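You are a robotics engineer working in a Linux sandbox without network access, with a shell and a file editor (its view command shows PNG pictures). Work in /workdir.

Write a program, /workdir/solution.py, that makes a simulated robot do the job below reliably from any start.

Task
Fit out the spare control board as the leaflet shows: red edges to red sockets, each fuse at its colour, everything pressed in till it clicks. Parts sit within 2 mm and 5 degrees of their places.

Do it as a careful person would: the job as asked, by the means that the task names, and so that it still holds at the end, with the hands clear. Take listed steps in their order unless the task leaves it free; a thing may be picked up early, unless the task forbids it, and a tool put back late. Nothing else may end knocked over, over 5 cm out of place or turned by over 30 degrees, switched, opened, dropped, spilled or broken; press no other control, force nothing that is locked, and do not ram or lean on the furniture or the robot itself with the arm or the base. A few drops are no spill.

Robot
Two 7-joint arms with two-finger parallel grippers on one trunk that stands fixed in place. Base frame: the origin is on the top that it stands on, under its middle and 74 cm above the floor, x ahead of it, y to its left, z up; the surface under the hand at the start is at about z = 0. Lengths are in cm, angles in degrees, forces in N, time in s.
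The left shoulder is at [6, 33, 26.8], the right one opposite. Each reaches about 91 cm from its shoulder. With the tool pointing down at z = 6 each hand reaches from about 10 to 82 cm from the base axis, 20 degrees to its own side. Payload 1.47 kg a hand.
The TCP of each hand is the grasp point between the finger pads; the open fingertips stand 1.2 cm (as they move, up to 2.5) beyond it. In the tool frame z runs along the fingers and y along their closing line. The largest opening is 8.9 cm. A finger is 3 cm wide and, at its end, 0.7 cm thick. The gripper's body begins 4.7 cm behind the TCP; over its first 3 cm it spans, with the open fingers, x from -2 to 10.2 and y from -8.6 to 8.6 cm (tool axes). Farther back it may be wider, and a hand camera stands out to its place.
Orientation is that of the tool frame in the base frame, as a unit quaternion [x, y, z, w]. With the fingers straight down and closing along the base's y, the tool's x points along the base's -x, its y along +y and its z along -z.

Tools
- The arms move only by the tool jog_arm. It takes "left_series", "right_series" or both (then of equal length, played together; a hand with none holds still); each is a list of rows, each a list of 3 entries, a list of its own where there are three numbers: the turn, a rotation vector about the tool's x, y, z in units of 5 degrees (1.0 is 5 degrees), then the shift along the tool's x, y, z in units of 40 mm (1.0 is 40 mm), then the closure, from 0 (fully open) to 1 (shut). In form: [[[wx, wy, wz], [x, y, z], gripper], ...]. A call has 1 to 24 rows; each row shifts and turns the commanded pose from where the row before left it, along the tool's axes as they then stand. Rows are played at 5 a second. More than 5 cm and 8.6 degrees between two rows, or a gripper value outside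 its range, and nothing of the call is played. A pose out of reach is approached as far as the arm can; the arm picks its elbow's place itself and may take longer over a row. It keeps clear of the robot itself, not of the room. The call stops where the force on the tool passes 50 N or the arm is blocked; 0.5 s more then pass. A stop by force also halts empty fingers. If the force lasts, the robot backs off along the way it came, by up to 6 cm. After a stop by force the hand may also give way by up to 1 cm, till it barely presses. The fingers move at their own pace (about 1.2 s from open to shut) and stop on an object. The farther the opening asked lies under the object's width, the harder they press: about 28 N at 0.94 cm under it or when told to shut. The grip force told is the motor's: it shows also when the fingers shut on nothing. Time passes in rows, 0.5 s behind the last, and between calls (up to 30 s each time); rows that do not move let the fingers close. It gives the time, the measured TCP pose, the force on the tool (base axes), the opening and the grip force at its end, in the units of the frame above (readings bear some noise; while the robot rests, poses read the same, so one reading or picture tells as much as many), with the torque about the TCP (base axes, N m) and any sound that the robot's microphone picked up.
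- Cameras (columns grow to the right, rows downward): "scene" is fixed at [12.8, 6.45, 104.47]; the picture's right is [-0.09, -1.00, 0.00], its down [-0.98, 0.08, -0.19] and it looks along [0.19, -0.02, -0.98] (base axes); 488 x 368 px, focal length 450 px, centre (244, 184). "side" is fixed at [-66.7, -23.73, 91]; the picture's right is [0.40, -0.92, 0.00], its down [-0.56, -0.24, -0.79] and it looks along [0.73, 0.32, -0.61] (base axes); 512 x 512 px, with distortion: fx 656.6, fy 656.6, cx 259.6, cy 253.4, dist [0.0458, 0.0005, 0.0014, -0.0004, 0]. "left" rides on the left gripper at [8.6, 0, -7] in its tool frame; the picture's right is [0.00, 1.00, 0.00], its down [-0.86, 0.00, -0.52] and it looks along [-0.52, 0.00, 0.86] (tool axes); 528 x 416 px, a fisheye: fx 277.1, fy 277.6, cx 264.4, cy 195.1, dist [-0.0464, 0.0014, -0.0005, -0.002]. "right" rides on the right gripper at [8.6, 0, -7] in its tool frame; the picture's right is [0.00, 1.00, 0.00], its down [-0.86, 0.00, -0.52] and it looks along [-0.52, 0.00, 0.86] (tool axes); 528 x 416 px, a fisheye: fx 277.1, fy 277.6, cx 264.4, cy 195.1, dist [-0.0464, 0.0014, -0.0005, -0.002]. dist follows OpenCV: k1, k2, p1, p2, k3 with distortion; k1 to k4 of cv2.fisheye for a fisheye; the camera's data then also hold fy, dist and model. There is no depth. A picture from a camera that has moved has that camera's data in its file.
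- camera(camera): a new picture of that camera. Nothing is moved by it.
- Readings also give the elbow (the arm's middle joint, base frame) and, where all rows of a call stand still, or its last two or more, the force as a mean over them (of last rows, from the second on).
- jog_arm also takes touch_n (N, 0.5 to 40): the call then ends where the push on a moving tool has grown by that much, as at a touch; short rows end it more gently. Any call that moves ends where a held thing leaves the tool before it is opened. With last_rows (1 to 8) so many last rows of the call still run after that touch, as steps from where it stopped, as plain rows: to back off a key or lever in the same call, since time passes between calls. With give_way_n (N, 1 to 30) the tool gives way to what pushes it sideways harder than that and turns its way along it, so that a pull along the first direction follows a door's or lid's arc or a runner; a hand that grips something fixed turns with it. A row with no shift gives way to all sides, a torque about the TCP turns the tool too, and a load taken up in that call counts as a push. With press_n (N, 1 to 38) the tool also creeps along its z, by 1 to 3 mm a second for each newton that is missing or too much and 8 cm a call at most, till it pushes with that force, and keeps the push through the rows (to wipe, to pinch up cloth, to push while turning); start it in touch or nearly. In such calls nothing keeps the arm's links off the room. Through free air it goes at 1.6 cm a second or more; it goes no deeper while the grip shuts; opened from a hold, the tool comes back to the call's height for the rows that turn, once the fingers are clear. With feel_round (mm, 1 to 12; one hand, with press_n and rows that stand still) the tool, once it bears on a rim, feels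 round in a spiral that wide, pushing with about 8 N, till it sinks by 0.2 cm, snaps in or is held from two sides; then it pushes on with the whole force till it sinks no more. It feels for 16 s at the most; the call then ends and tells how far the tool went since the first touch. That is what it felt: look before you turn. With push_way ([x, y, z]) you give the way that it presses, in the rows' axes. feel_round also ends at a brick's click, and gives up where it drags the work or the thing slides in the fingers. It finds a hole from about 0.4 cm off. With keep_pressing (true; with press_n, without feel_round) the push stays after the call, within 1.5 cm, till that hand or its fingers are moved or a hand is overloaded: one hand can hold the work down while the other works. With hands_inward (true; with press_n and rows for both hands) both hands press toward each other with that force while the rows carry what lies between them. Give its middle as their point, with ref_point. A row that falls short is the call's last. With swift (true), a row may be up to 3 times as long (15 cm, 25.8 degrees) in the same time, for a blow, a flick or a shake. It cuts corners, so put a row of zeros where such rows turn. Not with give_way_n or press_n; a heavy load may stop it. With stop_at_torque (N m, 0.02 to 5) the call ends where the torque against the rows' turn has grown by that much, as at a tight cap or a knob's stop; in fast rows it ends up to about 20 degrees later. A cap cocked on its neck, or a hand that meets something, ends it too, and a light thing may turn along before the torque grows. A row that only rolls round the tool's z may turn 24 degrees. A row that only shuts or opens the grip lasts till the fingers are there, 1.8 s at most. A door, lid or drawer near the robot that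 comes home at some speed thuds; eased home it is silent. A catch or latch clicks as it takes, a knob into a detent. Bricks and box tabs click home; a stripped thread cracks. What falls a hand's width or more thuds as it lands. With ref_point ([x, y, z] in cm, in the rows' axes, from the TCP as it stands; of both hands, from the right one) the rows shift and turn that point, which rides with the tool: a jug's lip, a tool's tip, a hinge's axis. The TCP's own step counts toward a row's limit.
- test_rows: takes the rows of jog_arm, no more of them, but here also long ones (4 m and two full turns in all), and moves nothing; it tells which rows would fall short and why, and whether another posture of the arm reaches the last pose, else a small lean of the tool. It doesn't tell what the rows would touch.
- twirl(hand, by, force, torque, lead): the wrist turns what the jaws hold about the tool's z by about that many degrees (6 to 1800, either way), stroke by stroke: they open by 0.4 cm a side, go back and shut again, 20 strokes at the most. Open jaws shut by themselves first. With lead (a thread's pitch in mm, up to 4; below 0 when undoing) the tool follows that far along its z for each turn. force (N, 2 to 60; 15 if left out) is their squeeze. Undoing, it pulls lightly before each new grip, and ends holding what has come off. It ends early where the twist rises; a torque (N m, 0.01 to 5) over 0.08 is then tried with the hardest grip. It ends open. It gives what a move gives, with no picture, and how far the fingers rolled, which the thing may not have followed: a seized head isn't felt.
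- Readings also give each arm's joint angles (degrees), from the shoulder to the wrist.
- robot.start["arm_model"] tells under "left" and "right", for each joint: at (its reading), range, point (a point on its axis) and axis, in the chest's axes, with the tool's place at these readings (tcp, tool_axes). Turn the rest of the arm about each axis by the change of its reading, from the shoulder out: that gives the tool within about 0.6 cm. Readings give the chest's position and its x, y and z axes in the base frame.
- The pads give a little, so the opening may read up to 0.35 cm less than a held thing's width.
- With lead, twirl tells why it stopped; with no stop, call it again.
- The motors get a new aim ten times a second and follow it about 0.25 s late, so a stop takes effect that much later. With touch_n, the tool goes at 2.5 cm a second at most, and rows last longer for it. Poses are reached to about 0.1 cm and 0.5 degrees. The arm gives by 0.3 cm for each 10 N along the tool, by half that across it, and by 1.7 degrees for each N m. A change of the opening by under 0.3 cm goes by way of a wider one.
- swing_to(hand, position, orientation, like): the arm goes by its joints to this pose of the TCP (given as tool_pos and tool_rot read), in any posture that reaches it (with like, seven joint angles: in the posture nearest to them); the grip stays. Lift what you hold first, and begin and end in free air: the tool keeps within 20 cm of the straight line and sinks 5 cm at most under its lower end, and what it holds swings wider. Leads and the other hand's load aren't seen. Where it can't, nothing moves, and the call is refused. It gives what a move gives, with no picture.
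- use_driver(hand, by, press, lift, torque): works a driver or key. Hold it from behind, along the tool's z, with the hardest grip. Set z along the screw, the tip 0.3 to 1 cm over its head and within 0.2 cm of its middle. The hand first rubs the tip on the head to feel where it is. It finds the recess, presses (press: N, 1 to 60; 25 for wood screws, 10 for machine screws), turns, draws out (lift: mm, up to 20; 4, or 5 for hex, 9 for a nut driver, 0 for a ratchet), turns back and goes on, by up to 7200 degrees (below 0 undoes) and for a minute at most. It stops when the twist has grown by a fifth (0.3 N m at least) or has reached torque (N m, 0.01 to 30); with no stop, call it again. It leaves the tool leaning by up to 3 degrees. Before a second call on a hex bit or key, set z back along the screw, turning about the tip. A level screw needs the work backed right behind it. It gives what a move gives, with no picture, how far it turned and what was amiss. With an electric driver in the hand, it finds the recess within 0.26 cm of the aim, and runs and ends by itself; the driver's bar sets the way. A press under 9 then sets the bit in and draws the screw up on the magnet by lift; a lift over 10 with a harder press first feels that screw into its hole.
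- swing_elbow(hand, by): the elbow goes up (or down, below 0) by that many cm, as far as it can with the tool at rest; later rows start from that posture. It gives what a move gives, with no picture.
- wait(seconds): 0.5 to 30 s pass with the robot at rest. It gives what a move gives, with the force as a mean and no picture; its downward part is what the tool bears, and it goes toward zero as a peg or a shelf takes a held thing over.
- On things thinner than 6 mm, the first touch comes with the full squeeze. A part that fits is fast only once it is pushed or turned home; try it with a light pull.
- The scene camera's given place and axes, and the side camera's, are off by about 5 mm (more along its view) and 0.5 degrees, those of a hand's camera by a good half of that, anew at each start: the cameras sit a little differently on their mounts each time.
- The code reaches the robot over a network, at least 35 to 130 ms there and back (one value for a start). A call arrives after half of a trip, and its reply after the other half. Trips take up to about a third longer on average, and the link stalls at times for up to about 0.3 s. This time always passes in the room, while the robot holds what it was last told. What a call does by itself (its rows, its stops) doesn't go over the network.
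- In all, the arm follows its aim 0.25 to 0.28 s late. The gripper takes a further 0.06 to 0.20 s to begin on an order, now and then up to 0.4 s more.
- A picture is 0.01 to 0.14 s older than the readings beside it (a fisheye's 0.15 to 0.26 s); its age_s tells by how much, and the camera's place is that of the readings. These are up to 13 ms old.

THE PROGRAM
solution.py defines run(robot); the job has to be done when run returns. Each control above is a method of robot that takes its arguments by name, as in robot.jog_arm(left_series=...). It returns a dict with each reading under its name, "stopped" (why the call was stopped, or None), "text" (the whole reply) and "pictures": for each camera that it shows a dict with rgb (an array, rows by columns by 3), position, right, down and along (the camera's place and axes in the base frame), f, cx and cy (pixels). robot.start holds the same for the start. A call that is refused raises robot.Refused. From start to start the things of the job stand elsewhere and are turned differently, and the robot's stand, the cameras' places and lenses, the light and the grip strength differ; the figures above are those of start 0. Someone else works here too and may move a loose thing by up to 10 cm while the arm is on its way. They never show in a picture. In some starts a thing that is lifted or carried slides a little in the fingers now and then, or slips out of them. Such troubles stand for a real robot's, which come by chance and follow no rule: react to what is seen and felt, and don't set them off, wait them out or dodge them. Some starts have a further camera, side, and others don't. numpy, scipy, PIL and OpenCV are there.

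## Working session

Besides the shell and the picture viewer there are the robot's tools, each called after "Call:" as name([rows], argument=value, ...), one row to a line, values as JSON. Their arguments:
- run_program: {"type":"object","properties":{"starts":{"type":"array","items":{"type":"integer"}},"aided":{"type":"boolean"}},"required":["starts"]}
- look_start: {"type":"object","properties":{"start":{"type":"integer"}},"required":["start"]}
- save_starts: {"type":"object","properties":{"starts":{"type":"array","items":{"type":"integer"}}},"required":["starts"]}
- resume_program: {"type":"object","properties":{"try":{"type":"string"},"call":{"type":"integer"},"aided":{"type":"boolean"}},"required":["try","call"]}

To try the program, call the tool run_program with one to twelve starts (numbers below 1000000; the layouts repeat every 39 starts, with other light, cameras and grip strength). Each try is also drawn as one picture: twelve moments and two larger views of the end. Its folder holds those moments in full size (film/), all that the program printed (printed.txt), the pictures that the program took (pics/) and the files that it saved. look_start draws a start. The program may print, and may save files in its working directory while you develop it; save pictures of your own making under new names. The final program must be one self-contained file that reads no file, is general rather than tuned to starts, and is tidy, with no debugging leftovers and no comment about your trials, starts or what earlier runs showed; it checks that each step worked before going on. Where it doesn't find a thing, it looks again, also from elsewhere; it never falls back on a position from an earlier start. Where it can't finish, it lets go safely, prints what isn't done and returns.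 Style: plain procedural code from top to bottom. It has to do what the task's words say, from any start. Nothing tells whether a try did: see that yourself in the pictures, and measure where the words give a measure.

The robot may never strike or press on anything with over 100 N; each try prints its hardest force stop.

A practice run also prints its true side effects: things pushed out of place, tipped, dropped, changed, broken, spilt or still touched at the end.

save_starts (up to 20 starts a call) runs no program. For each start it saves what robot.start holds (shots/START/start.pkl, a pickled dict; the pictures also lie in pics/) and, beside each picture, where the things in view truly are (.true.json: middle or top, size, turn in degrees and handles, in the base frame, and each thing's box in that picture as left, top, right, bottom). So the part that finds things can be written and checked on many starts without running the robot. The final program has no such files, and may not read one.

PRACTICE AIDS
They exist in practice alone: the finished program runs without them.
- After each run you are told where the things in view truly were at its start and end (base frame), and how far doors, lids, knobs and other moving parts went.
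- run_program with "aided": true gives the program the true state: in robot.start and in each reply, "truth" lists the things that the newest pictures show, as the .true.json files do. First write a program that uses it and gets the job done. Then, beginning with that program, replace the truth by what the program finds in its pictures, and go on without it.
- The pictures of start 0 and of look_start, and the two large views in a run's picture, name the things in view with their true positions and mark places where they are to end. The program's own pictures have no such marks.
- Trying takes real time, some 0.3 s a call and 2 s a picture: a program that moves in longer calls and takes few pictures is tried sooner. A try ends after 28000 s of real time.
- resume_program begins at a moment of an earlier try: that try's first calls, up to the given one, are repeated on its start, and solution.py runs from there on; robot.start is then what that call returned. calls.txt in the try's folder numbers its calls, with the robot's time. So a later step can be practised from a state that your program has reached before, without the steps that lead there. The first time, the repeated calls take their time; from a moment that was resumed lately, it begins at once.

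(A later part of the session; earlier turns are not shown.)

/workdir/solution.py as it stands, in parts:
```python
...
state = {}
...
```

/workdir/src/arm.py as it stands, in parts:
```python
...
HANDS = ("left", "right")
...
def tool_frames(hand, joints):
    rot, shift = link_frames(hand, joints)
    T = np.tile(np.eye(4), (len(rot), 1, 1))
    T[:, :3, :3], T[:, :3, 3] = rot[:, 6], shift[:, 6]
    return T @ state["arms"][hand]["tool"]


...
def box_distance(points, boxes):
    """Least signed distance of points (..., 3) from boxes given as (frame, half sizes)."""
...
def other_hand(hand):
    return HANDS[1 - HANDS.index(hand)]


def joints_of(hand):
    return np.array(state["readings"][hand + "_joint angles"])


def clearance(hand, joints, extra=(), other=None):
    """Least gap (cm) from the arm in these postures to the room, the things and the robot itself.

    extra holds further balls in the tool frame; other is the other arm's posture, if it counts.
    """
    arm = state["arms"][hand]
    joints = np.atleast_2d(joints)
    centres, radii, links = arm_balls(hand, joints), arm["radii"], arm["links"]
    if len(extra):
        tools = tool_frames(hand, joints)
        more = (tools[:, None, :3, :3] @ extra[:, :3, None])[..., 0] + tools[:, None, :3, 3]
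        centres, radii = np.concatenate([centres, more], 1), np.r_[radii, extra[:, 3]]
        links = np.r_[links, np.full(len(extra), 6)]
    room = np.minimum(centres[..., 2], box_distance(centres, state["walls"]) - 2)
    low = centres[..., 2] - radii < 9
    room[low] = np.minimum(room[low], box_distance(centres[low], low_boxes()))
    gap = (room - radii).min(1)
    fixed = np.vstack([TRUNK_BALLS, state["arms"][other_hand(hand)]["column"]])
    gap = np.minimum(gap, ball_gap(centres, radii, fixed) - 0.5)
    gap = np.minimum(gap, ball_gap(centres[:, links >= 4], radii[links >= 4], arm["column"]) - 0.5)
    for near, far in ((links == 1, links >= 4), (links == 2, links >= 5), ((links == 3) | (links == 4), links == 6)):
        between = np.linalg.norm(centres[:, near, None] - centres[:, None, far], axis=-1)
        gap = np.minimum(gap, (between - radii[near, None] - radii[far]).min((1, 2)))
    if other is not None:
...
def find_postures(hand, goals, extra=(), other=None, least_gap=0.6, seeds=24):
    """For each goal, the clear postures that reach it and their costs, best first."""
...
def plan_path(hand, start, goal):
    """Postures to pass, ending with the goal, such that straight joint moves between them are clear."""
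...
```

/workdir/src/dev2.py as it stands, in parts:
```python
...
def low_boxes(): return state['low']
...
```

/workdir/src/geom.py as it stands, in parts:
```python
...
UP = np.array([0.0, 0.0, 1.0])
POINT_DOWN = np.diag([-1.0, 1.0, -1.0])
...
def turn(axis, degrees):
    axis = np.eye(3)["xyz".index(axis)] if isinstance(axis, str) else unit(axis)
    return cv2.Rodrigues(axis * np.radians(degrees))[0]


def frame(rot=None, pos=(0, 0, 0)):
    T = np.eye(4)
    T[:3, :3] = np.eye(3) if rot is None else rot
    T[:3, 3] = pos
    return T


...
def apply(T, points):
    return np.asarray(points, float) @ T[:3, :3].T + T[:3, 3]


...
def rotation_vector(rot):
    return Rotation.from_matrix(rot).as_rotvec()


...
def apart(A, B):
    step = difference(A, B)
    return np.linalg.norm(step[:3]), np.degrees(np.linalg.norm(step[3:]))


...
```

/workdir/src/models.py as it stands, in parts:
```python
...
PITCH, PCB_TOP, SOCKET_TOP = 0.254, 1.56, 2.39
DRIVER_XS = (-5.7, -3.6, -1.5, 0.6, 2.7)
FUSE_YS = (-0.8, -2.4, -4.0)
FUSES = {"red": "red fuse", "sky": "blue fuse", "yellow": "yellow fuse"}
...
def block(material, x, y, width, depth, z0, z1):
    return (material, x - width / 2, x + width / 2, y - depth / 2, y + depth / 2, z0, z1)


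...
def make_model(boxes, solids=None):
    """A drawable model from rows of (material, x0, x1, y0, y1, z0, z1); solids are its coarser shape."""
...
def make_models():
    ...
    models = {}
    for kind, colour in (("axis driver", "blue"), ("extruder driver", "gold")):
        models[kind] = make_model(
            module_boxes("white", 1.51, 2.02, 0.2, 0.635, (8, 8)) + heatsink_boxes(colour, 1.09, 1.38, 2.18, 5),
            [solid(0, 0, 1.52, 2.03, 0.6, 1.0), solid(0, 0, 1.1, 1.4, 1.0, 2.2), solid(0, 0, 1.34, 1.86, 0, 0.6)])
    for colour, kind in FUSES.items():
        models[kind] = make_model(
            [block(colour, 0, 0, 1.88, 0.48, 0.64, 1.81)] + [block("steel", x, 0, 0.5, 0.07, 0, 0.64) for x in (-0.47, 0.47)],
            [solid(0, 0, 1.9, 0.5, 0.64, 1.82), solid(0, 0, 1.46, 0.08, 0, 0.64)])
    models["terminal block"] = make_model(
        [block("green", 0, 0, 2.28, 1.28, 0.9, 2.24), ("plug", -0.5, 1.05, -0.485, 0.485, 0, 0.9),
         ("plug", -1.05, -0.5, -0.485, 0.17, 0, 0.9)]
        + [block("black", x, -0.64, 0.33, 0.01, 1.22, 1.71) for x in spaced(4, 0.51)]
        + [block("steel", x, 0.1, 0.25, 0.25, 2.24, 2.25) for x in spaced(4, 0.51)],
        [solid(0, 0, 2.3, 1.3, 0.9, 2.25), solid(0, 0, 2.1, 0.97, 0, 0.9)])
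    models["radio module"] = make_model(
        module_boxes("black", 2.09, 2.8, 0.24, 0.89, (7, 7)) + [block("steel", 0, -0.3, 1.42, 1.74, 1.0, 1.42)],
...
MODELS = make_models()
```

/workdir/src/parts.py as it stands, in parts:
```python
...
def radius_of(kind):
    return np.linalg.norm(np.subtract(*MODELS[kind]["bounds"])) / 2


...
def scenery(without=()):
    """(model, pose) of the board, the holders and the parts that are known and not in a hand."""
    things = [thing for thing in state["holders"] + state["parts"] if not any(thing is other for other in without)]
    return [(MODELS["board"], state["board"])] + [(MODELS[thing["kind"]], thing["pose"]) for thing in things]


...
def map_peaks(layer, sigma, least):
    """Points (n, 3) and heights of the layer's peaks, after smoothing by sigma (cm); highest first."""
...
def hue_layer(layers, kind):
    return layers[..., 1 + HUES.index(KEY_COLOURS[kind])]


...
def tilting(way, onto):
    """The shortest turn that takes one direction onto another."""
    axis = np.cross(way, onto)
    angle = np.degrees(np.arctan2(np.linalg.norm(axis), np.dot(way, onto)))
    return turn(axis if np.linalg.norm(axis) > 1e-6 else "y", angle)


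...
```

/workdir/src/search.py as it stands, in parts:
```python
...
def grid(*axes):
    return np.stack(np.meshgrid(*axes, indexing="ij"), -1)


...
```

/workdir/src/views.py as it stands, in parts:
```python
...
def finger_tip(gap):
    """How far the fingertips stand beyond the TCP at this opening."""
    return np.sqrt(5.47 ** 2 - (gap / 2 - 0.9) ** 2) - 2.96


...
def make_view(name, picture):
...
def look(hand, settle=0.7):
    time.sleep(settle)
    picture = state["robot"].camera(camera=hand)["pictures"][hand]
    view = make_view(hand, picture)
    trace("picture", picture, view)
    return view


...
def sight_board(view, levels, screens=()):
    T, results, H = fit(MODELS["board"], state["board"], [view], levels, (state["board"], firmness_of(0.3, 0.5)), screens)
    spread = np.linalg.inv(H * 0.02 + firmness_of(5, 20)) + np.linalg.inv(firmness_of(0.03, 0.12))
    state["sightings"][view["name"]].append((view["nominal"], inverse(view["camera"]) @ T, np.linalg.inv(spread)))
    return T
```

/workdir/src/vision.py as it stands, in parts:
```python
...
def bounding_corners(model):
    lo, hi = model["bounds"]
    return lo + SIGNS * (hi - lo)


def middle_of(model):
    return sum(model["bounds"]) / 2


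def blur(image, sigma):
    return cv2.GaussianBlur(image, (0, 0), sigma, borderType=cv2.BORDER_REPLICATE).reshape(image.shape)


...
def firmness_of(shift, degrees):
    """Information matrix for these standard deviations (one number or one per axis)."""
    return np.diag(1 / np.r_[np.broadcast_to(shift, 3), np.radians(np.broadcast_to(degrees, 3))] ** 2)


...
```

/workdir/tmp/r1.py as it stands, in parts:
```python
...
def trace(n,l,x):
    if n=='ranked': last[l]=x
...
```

```bash
cd /workdir && cp -r src src_ctx3 && cat > src/motion.py <<'E'
# ---------------------------------------------------------------- moving the hands

FULL_GAP = 8.9


def call(name, **arguments):
    reply = getattr(state["robot"], name)(**arguments)
    state["readings"].update(reply)
    state["tool"] = {hand: tool_pose(hand) for hand in HANDS}
    state["clicks"] += "snap" in str(reply.get("heard"))
    trace(name, arguments, reply)
    return reply


def tool_pose(hand):
    readings = state["readings"]
    return frame(Rotation.from_quat(readings[hand + "_tool_rot"]).as_matrix(), readings[hand + "_tool_pos"])


def rows_between(start, goal, closure, step):
    spin = rotation_vector(start[:3, :3].T @ goal[:3, :3])
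    shift = goal[:3, 3] - start[:3, 3]
    count = max(1, int(np.ceil(max(np.linalg.norm(shift) / step, np.degrees(np.linalg.norm(spin)) / 6))))
    rows = []
    for i in range(count):
        rot = start[:3, :3] @ cv2.Rodrigues(spin * i / count)[0]
        rows.append([(np.degrees(spin) / count / 5).tolist(), (rot.T @ shift / count / 4).tolist(), closure])
    return rows


def jog(hand, *goals, step=1.0, rest=0, **options):
    """Leads the tool straight through the goals, then stands still for some rows; gives the last reply."""
    rows, start, closure = [], state["tool"][hand], state["closure"][hand]
    for goal in goals:
        rows += rows_between(start, goal, closure, step)
        start = goal
    rows += [[[0, 0, 0], [0, 0, 0], closure]] * rest
    for i in range(0, len(rows), 24):
        reply = call("jog_arm", **{hand + "_series": rows[i:i + 24]}, **options)
        if reply["stopped"]:
            break
    return reply


def arrived(hand, goal):
    distance, angle = apart(state["tool"][hand], goal)
    return distance < 0.8 and angle < 3


def set_gap(hand, gap):
    state["closure"][hand] = float(np.clip(1 - gap / FULL_GAP, 0, 1))
    return jog(hand, rest=1)[hand + "_finger_gap"]


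def swing(hand, posture, goal=None):
    """One joint move to the posture, in halves where the tool would stray far from the straight line.

    Gives "there", "refused" or "stopped".
    """
    start = joints_of(hand)
    tips = tool_frames(hand, np.linspace(start, posture, 9))[:, :3, 3]
    stray = np.linalg.norm(tips - np.linspace(tips[0], tips[-1], 9), axis=1).max()
    if stray > 12 or tips[:, 2].min() < min(tips[0, 2], tips[-1, 2]) - 3:
        outcome = swing(hand, (start + posture) / 2)
        return swing(hand, posture, goal) if outcome == "there" else outcome
    goal = tool_frames(hand, posture)[0] if goal is None else goal
    try:
        reply = call("swing_to", hand=hand, position=goal[:3, 3].tolist(), like=posture.tolist(),
                     orientation=Rotation.from_matrix(goal[:3, :3]).as_quat().tolist())
    except state["robot"].Refused as refusal:
        trace("refused", posture, refusal)
        return "refused"
    return "stopped" if reply["stopped"] or not arrived(hand, goal) else "there"


def travel(hand, goal, postures):
    """Brings the tool through free air to the goal, in the first of these postures that it can get to."""
    for posture in postures[:3]:
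        outcome = "refused"
        for passing in plan_path(hand, joints_of(hand), posture) or []:
            outcome = swing(hand, passing, goal if passing is posture else None)
            if outcome != "there":
                break
        if outcome != "refused":
            return outcome == "there"
    return False


def choose_parking(hand):
    """A pose and postures in which the arm is out of the other's way."""
    side = 1 if hand == "left" else -1
    poses = [frame(turn("z", side * yaw) @ POINT_DOWN, [x, side * y, 34])
             for x, y in ((-18, 53), (-24, 45), (-8, 60)) for yaw in (140, 100, 60)]
    found = find_postures(hand, poses, [[0, 0, 0, 4.0]], least_gap=2.0)
    best = np.argmin([min(costs, default=99) + 0.2 * i for i, (_, costs) in enumerate(found)])
    return poses[best], found[best][0]


def parked_posture(hand):
    return state["parking"][hand][1][0]


def park(hand):
    pose, postures = state["parking"][hand]
    return apart(state["tool"][hand], pose)[0] < 1 or travel(hand, pose, postures)


def take_up(hand):
    """Makes this the working hand."""
    state["active"] = hand
    park(other_hand(hand))
E
python - <<'E'
import re
p='/workdir/src/models.py'; s=open(p).read()
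s=s.replace("[solid(0, 0, 1.9, 0.5, 0.64, 1.82), solid(0, 0, 1.46, 0.08, 0, 0.64)])","[solid(0, 0, 1.9, 0.5, 0.64, 1.82), solid(0, 0, 1.46, 0.08, 0, 1.82)])")
s+='''
BENCH = (make_model([("grey", -300, 300, -300, 300, -20, 0)]), np.eye(4))

# The ways to grip each kind: (number of the solid, axis along which the fingers close).
GRIPS = {"axis driver": [(1, 1), (1, 0), (0, 1), (0, 0)], "extruder driver": [(1, 1), (1, 0), (0, 1), (0, 0)],
         **{kind: [(0, 0), (0, 1), (1, 2)] for kind in FUSES.values()},
         "terminal block": [(0, 0), (0, 1)], "radio module": [(0, 1), (0, 0)],
         "host module": [(1, 1), (1, 0), (0, 1)], "fan bridge": [(0, 1)]}
# The leaflet's steps: kind, seated place on the board, and height of the rim that the pins meet first.
STEPS = ([("axis driver", (x, 2.5, 1.8), SOCKET_TOP) for x in DRIVER_XS[:4]]
         + [("extruder driver", (DRIVER_XS[4], 2.5, 1.8), SOCKET_TOP)]
         + [(kind, (6.2, y, 1.75), SOCKET_TOP) for kind, y in zip(FUSES.values(), FUSE_YS)]
         + [("terminal block", (6.3, 2.7, 1.57), 2.48), ("radio module", (1.7, -2.6, 1.8), SOCKET_TOP),
            ("host module", (-3.9, -2.6, 1.8), SOCKET_TOP), ("fan bridge", (-1.5, 2.5, 1.58), 2.18)])
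EITHER_WAY_ROUND = (*FUSES.values(), "fan bridge")
'''
open(p,'w').write(s)
p='/workdir/src/views.py'; s=open(p).read()
s=s.replace('''    spread = np.linalg.inv(H * 0.02 + firmness_of(5, 20)) + np.linalg.inv(firmness_of(0.03, 0.12))
''','''    ray = T[:3, 3] - view["camera"][:3, 3]
    distance = np.linalg.norm(ray)
    spread = (np.linalg.inv(H * 0.02 + firmness_of(5, 20))
              + np.linalg.inv(firmness_of(0.002 * distance, np.array([0.025, 0.025, 0.008]) * distance)))
    spread[:3, :3] += np.outer(ray, ray) * (0.0004 * distance) ** 2
''')
s=s.replace('''    view = make_view(hand, picture)
''','''    view = make_view(hand, picture)
    state["tool"][hand] = view["tool"]
''')
open(p,'w').write(s)
p='/workdir/src/arm.py'; s=open(p).read()
s=s.replace('''    if len(extra):
        tools''','''    if len(extra):
        extra = np.array(extra, float)
        tools''')
s=s.replace('''box_distance(centres[low], low_boxes()))''','''box_distance(centres[low], state["low boxes"]))''')
open(p,'w').write(s)
E
cat > src/grasp.py <<'E'
# ---------------------------------------------------------------- choosing grasps

SLACK = 0.8


def solids_near(things, point, reach, grow=0.0):
    """Axes, centres and half sizes of those solids of (model, pose) pairs that come this near the point."""
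    axes = np.concatenate([np.broadcast_to(T[:3, :3], (len(model["halves"]), 3, 3)) for model, T in things])
    centres = np.concatenate([apply(T, model["centres"]) for model, T in things])
    halves = np.concatenate([model["halves"] for model, _ in things]) + [grow, grow, 0]
    outside = np.abs(((point - centres)[:, None] @ axes)[:, 0]) - halves
    near = np.linalg.norm(np.maximum(outside, 0), axis=1) < reach
    return axes[near], centres[near], halves[near]


def separation(poses, model, solids):
    """Gaps (poses, solids) between a model in these poses and each solid; below 0 where they overlap."""
    axes, centres, halves = (np.float32(array) for array in solids)
    poses = np.float32(poses)
    own = axes.transpose(0, 2, 1) @ poses[:, None, :3, :3]
    offsets = (centres - poses[:, None, :3, 3]) @ poses[:, :3, :3]
    straight = np.broadcast_to(np.eye(3, dtype=np.float32), own.shape)
    crossed = np.cross(straight[:, :, :, None], own[:, :, None]).reshape(*own.shape[:2], 9, 3)
    lengths = np.linalg.norm(crossed, axis=-1, keepdims=True)
    ways = np.concatenate([straight, own, np.where(lengths > 0.01, crossed / (lengths + 1e-9), straight[:, :, :1])], 2)
    reach = (np.abs(ways @ own.swapaxes(2, 3)) * halves[:, None]).sum(-1, keepdims=True)
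    between = (ways * offsets[:, :, None]).sum(-1, keepdims=True) - np.tensordot(ways, np.float32(model["centres"]), (3, 1))
    return (np.abs(between) - np.tensordot(np.abs(ways), np.float32(model["halves"]), (3, 1)) - reach).max(2).min(-1)


def risk_of(gaps):
    return (2 * np.exp(-np.maximum(gaps, 0) / 0.07) + 30 * np.maximum(-gaps, 0)).sum(-1)


def finger_sweep(width):
    """The room that the fingers take as they shut on something this wide, or open from it."""
    tip, inner, outer = finger_tip(width), width / 2, (width + SLACK) / 2
    return make_model([("black", -half, half, side * inner, side * (outer + thick), tip - 4.5, tip - back)
                       for side in (-1, 1) for half, thick, back in ((1.5, 0.62, 0), (0.8, 1.3, 0.7))])


def grip_frames(model, solid, axis, samples):
    """Tool frames in the part's frame for rows of (angle about the closing line, sideways shift, depth)."""
    closing, first, second = np.roll(np.eye(3), -axis, 0)
    angle = np.radians(samples[:, :1])
    along = np.cos(angle) * first + np.sin(angle) * second
    across = np.cross(closing, along)
    tools = np.tile(np.eye(4), (len(samples), 1, 1))
    tools[:, :3, 0], tools[:, :3, 1], tools[:, :3, 2] = across, closing, along
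    tools[:, :3, 3] = (model["centres"][solid] + across * samples[:, 1:2]
                       + along * (samples[:, 2:3] - finger_tip(2 * model["halves"][solid, axis])))
    return tools


def hold_cost(model, solid, axis, tools):
    """Low where the pads cover much of the solid's faces, near the line along which the part is pressed in."""
    centre, half = model["centres"][solid], model["halves"][solid]
    steps = [np.linspace(-1, 1, int(np.clip(half[i] * 16, 3, 40))) if i != axis else [0] for i in range(3)]
    face = centre + grid(*steps).reshape(-1, 3) * half
    local = (face - tools[:, None, :3, 3]) @ tools[:, :3, :3]
    behind = finger_tip(2 * half[axis]) - local[..., 2]
    inside = np.minimum(1.5 - np.abs(local[..., 0]), np.minimum(behind, 2.6 - behind))
    bite = inside.max(1)
    weights = np.clip(inside / 0.15, 0, 1) + 1e-9
    weights /= weights.sum(1, keepdims=True)
    middle = weights @ face
    spread = np.sqrt((weights * ((face - middle[:, None]) ** 2).sum(-1)).sum(1))
    lever = np.linalg.norm(middle[:, :2], axis=1)
    return (1.5 * np.exp(-np.maximum(bite - 0.15, 0) / 0.12) + 20 * np.maximum(0.15 - bite, 0) + 0.2 / (np.maximum(bite, 0) + 0.3)
            + 0.1 / (spread + 0.05) + np.minimum(0.6 * (lever / (spread + 0.3)) ** 2, 4))


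def lean_cost(tools):
    lean = np.degrees(np.arccos(np.clip(-tools[:, 2, 2], -1, 1)))
    return (lean / 60) ** 2 + (np.maximum(lean - 61, 0) / 3) ** 2 + 3 * tools[:, 2, 1] ** 2


def find_grasps(kind, start, end):
    """Grasps that fit the part at both ends of a move, each end a pose and the solids round it; best first."""
    model, grasps, random = MODELS[kind], [], state["random"]
    for solid, axis in GRIPS[kind]:
        width = 2 * model["halves"][solid, axis]
        fingers = finger_sweep(width)
        wider = np.abs(model["centres"][:, axis] - model["centres"][solid, axis]) + model["halves"][:, axis] > width / 2 + 0.02
        own = (np.tile(np.eye(3), (wider.sum(), 1, 1)), model["centres"][wider], model["halves"][wider])
        best = np.c_[np.arange(0, 360, 10.0), np.zeros((36, 3))]
        tools = grip_frames(model, solid, axis, best)
        best = best[np.maximum(lean_cost(start[0] @ tools), lean_cost(end[0] @ tools)) < 12]
        angles = best[:, :1].copy()
        for spread in (1, 0.5, 0.25, 0.12, 0.06, 0.03) * bool(len(best)):
            samples = best[:, None] + random.normal(0, spread * np.array([12, 1.2, 0.8, 0.3]), (len(best), 32, 4))
            samples[:, 0] = best
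            samples[..., 0] = np.clip(samples[..., 0], angles - 5, angles + 5)
            samples[..., 3] = np.clip(samples[..., 3], 0, 0.3)
            flat = samples.reshape(-1, 4)
            tools = grip_frames(model, solid, axis, flat)
            first, last = start[0] @ tools, end[0] @ tools
            last[:, 2, 3] += flat[:, 3]
            costs = hold_cost(model, solid, axis, tools) + lean_cost(first) + lean_cost(last) + 5 * flat[:, 3]
            for poses, solids in ((tools, own), (first, start[1]), (last, end[1])):
                costs += risk_of(separation(poses, fingers, solids))
            rows = np.arange(len(best)) * 32 + costs.reshape(-1, 32).argmin(1)
            best, chosen = flat[rows], zip(costs[rows], tools[rows], flat[rows, 3])
        for cost, tool, short in chosen if len(best) else []:
            grasps += [{"cost": cost, "tool": tool @ flip, "width": width, "solid": solid, "axis": axis, "short": short}
                       for flip in (np.eye(4), HALF_TURN) if cost < 10]
    return sorted(grasps, key=lambda grasp: grasp["cost"])[:24]
E
cat > src/plan.py <<'E'
# ---------------------------------------------------------------- planning a move: grasp, hand and where to


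def note_obstacles():
    """Lists, as boxes, all the low things that the arms must keep off."""
    things = scenery()
    if "map" in state:
        layers = state["map"]["layers"]
        for layer, half, height in ((layers[..., 0], 1.0, 2.2), (hue_layer(layers, "fan bridge"), 2.5, 4.0)):
            stray = make_model([block("grey", 0, 0, 2 * half, 2 * half, -0.7, height - 0.7)])
            things += [(stray, frame(None, point)) for point in map_peaks(layer, 0.6, 0.35)[0][:25]]
    state["low boxes"] = [(T @ frame(None, middle_of(model)), np.subtract(*model["bounds"][::-1]) / 2) for model, T in things]


def place_among(kind, pose, things, grow=0.0):
    return pose, solids_near([BENCH] + things, apply(pose, middle_of(MODELS[kind])), min(radius_of(kind), 3.5) + 4.5, grow)


def arm_options(hand, tools, width):
    """For each tool pose, what it costs the arm to be there, and its postures."""
    knuckles = [[0, side * (width / 2 + 1.5), -3.5, 2.0] for side in (-1, 1)]
    found = find_postures(hand, tools, knuckles, parked_posture(other_hand(hand)), 0.4, 10)
    return np.array([0.35 * min(costs, default=np.inf) for _, costs in found]), [postures for postures, _ in found]


def with_hands(grasps, poses):
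    """Those grasps, each with a hand, that an arm can make with the part in all these poses; best first."""
    moves = []
    for hand in HANDS:
        options = [dict(grasp, hand=hand, postures=[]) for grasp in grasps]
        for pose in poses:
            if options:
                costs, postures = arm_options(hand, [pose @ option["tool"] for option in options], options[0]["width"])
                options = [dict(option, cost=option["cost"] + cost, postures=option["postures"] + [found])
                           for option, cost, found in zip(options, costs, postures) if cost < np.inf]
        moves += options
    for move in moves:
        move["cost"] += 0.25 * (move["hand"] != state["active"]) + state["random"].uniform(0, 0.01 + 0.5 * state["setbacks"])
    return sorted(moves, key=lambda move: move["cost"])


def seat_poses(kind, place):
    seat = state["board"] @ frame(None, place)
    return [seat, seat @ HALF_TURN] if kind in EITHER_WAY_ROUND else [seat]


def plan_fitting(part, place):
    """The best way to take the part straight to its seat, or None."""
    kind, others, moves = part["kind"], scenery([part]), []
    start = place_among(kind, part["pose"], others, 0.08)
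    for seat in seat_poses(kind, place):
        grasps = find_grasps(kind, start, place_among(kind, seat, others))
        moves += [dict(move, goal=seat, fitting=True) for move in with_hands(grasps, [part["pose"], seat])]
    return min(moves, key=lambda move: move["cost"], default=None)


def resting_pose(kind, up):
    model, rot = MODELS[kind], tilting(np.array(up, float), UP)
    return frame(rot, -rot @ middle_of(model) * [1, 1, 0] - (bounding_corners(model) @ rot[2]).min() * UP)


def free_spots(part, count):
    """Frames on bare bench, turned at random, with room for the part and the fingers; and what each costs."""
    chart = state["map"]
    points = chart["points"][::3, ::3] * [1, 1, 0]
    bare = chart["inside"] & (chart["weight"] > 0.15) & (blur(chart["layers"][..., 0].copy(), 1) < 0.25)
    room = cv2.distanceTransform(np.pad(bare, 1).astype(np.uint8), cv2.DIST_L2, 5)[1:-1:3, 1:-1:3] * CELL
    for model, T in scenery([part]):
        lo, hi = model["bounds"]
        room = np.minimum(room, box_distance(points, [(T @ frame(None, (lo + hi) / 2), (hi - lo) / 2)]))
    room -= radius_of(part["kind"])
    costs = np.maximum(5 - room, 0) / 3 + sum(np.linalg.norm(points - T[:3, 3], axis=-1) for T in (part["pose"], state["board"])) / 80
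    points, costs = points[room > 2.2], costs[room > 2.2]
    chosen = np.argsort(costs + state["random"].exponential(2.5, len(costs)))[:count]
    return np.array([frame(turn("z", 137.5 * i), points[k]) for i, k in enumerate(chosen)]), costs[chosen]


def best_at_spots(moves, poses):
    """For each of the part's poses, the cheapest of a few of these moves, its cost and its postures there."""
    few = [move for hand in HANDS for move in [move for move in moves if move["hand"] == hand][:2]]
    options = [arm_options(move["hand"], poses @ move["tool"], move["width"]) for move in few]
    table = np.array([move["cost"] + costs for move, (costs, _) in zip(few, options)])
    return table.min(0), [(few[k], options[k][1][i]) for i, k in enumerate(table.argmin(0))]


def plan_setting_down(part, place):
    """The best way to lay the part on a free spot so that it is easier to fit from there, or None."""
    kind, others = part["kind"], scenery([part])
    start = place_among(kind, part["pose"], others, 0.08)
    spots, spot_costs = free_spots(part, 48)
    stages = [[(0, 1, 0), (0, -1, 0)]] if kind in FUSES.values() else [[UP], [(1, 0, 0), (-1, 0, 0), (0, 1, 0), (0, -1, 0)]]
    moves = []
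    for stage, ups in enumerate(stages if len(spots) else []):
        for up in ups:
            rest = place_among(kind, resting_pose(kind, up), [])
            first = with_hands(find_grasps(kind, start, rest), [part["pose"]])
            if not first:
                continue
            if stage:
                second = with_hands(find_grasps(kind, rest, place_among(kind, resting_pose(kind, UP), []))[:1], [])
            else:
                second = sorted((move for seat in seat_poses(kind, place) for move in with_hands(
                    find_grasps(kind, rest, place_among(kind, seat, others)), [seat])), key=lambda move: move["cost"])
            if second:
                costs, chosen = best_at_spots(first, spots @ rest[0])
                costs = costs + spot_costs + best_at_spots(second, spots @ rest[0])[0] + 4 * stage
                move, postures = chosen[costs.argmin()]
                moves += [dict(move, cost=costs.min(), goal=spots[costs.argmin()] @ rest[0], fitting=False,
                               postures=move["postures"] + [postures])] * bool(costs.min() < np.inf)
        if moves:
            break
    return min(moves, key=lambda move: move["cost"], default=None)


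def plan_move(part, place):
    note_obstacles()
    direct = plan_fitting(part, place)
    if direct is not None and direct["cost"] < 5:
        return direct
    return min(filter(None, [direct, plan_setting_down(part, place)]), key=lambda move: move["cost"], default=None)
E
```

```text
(no output)
```

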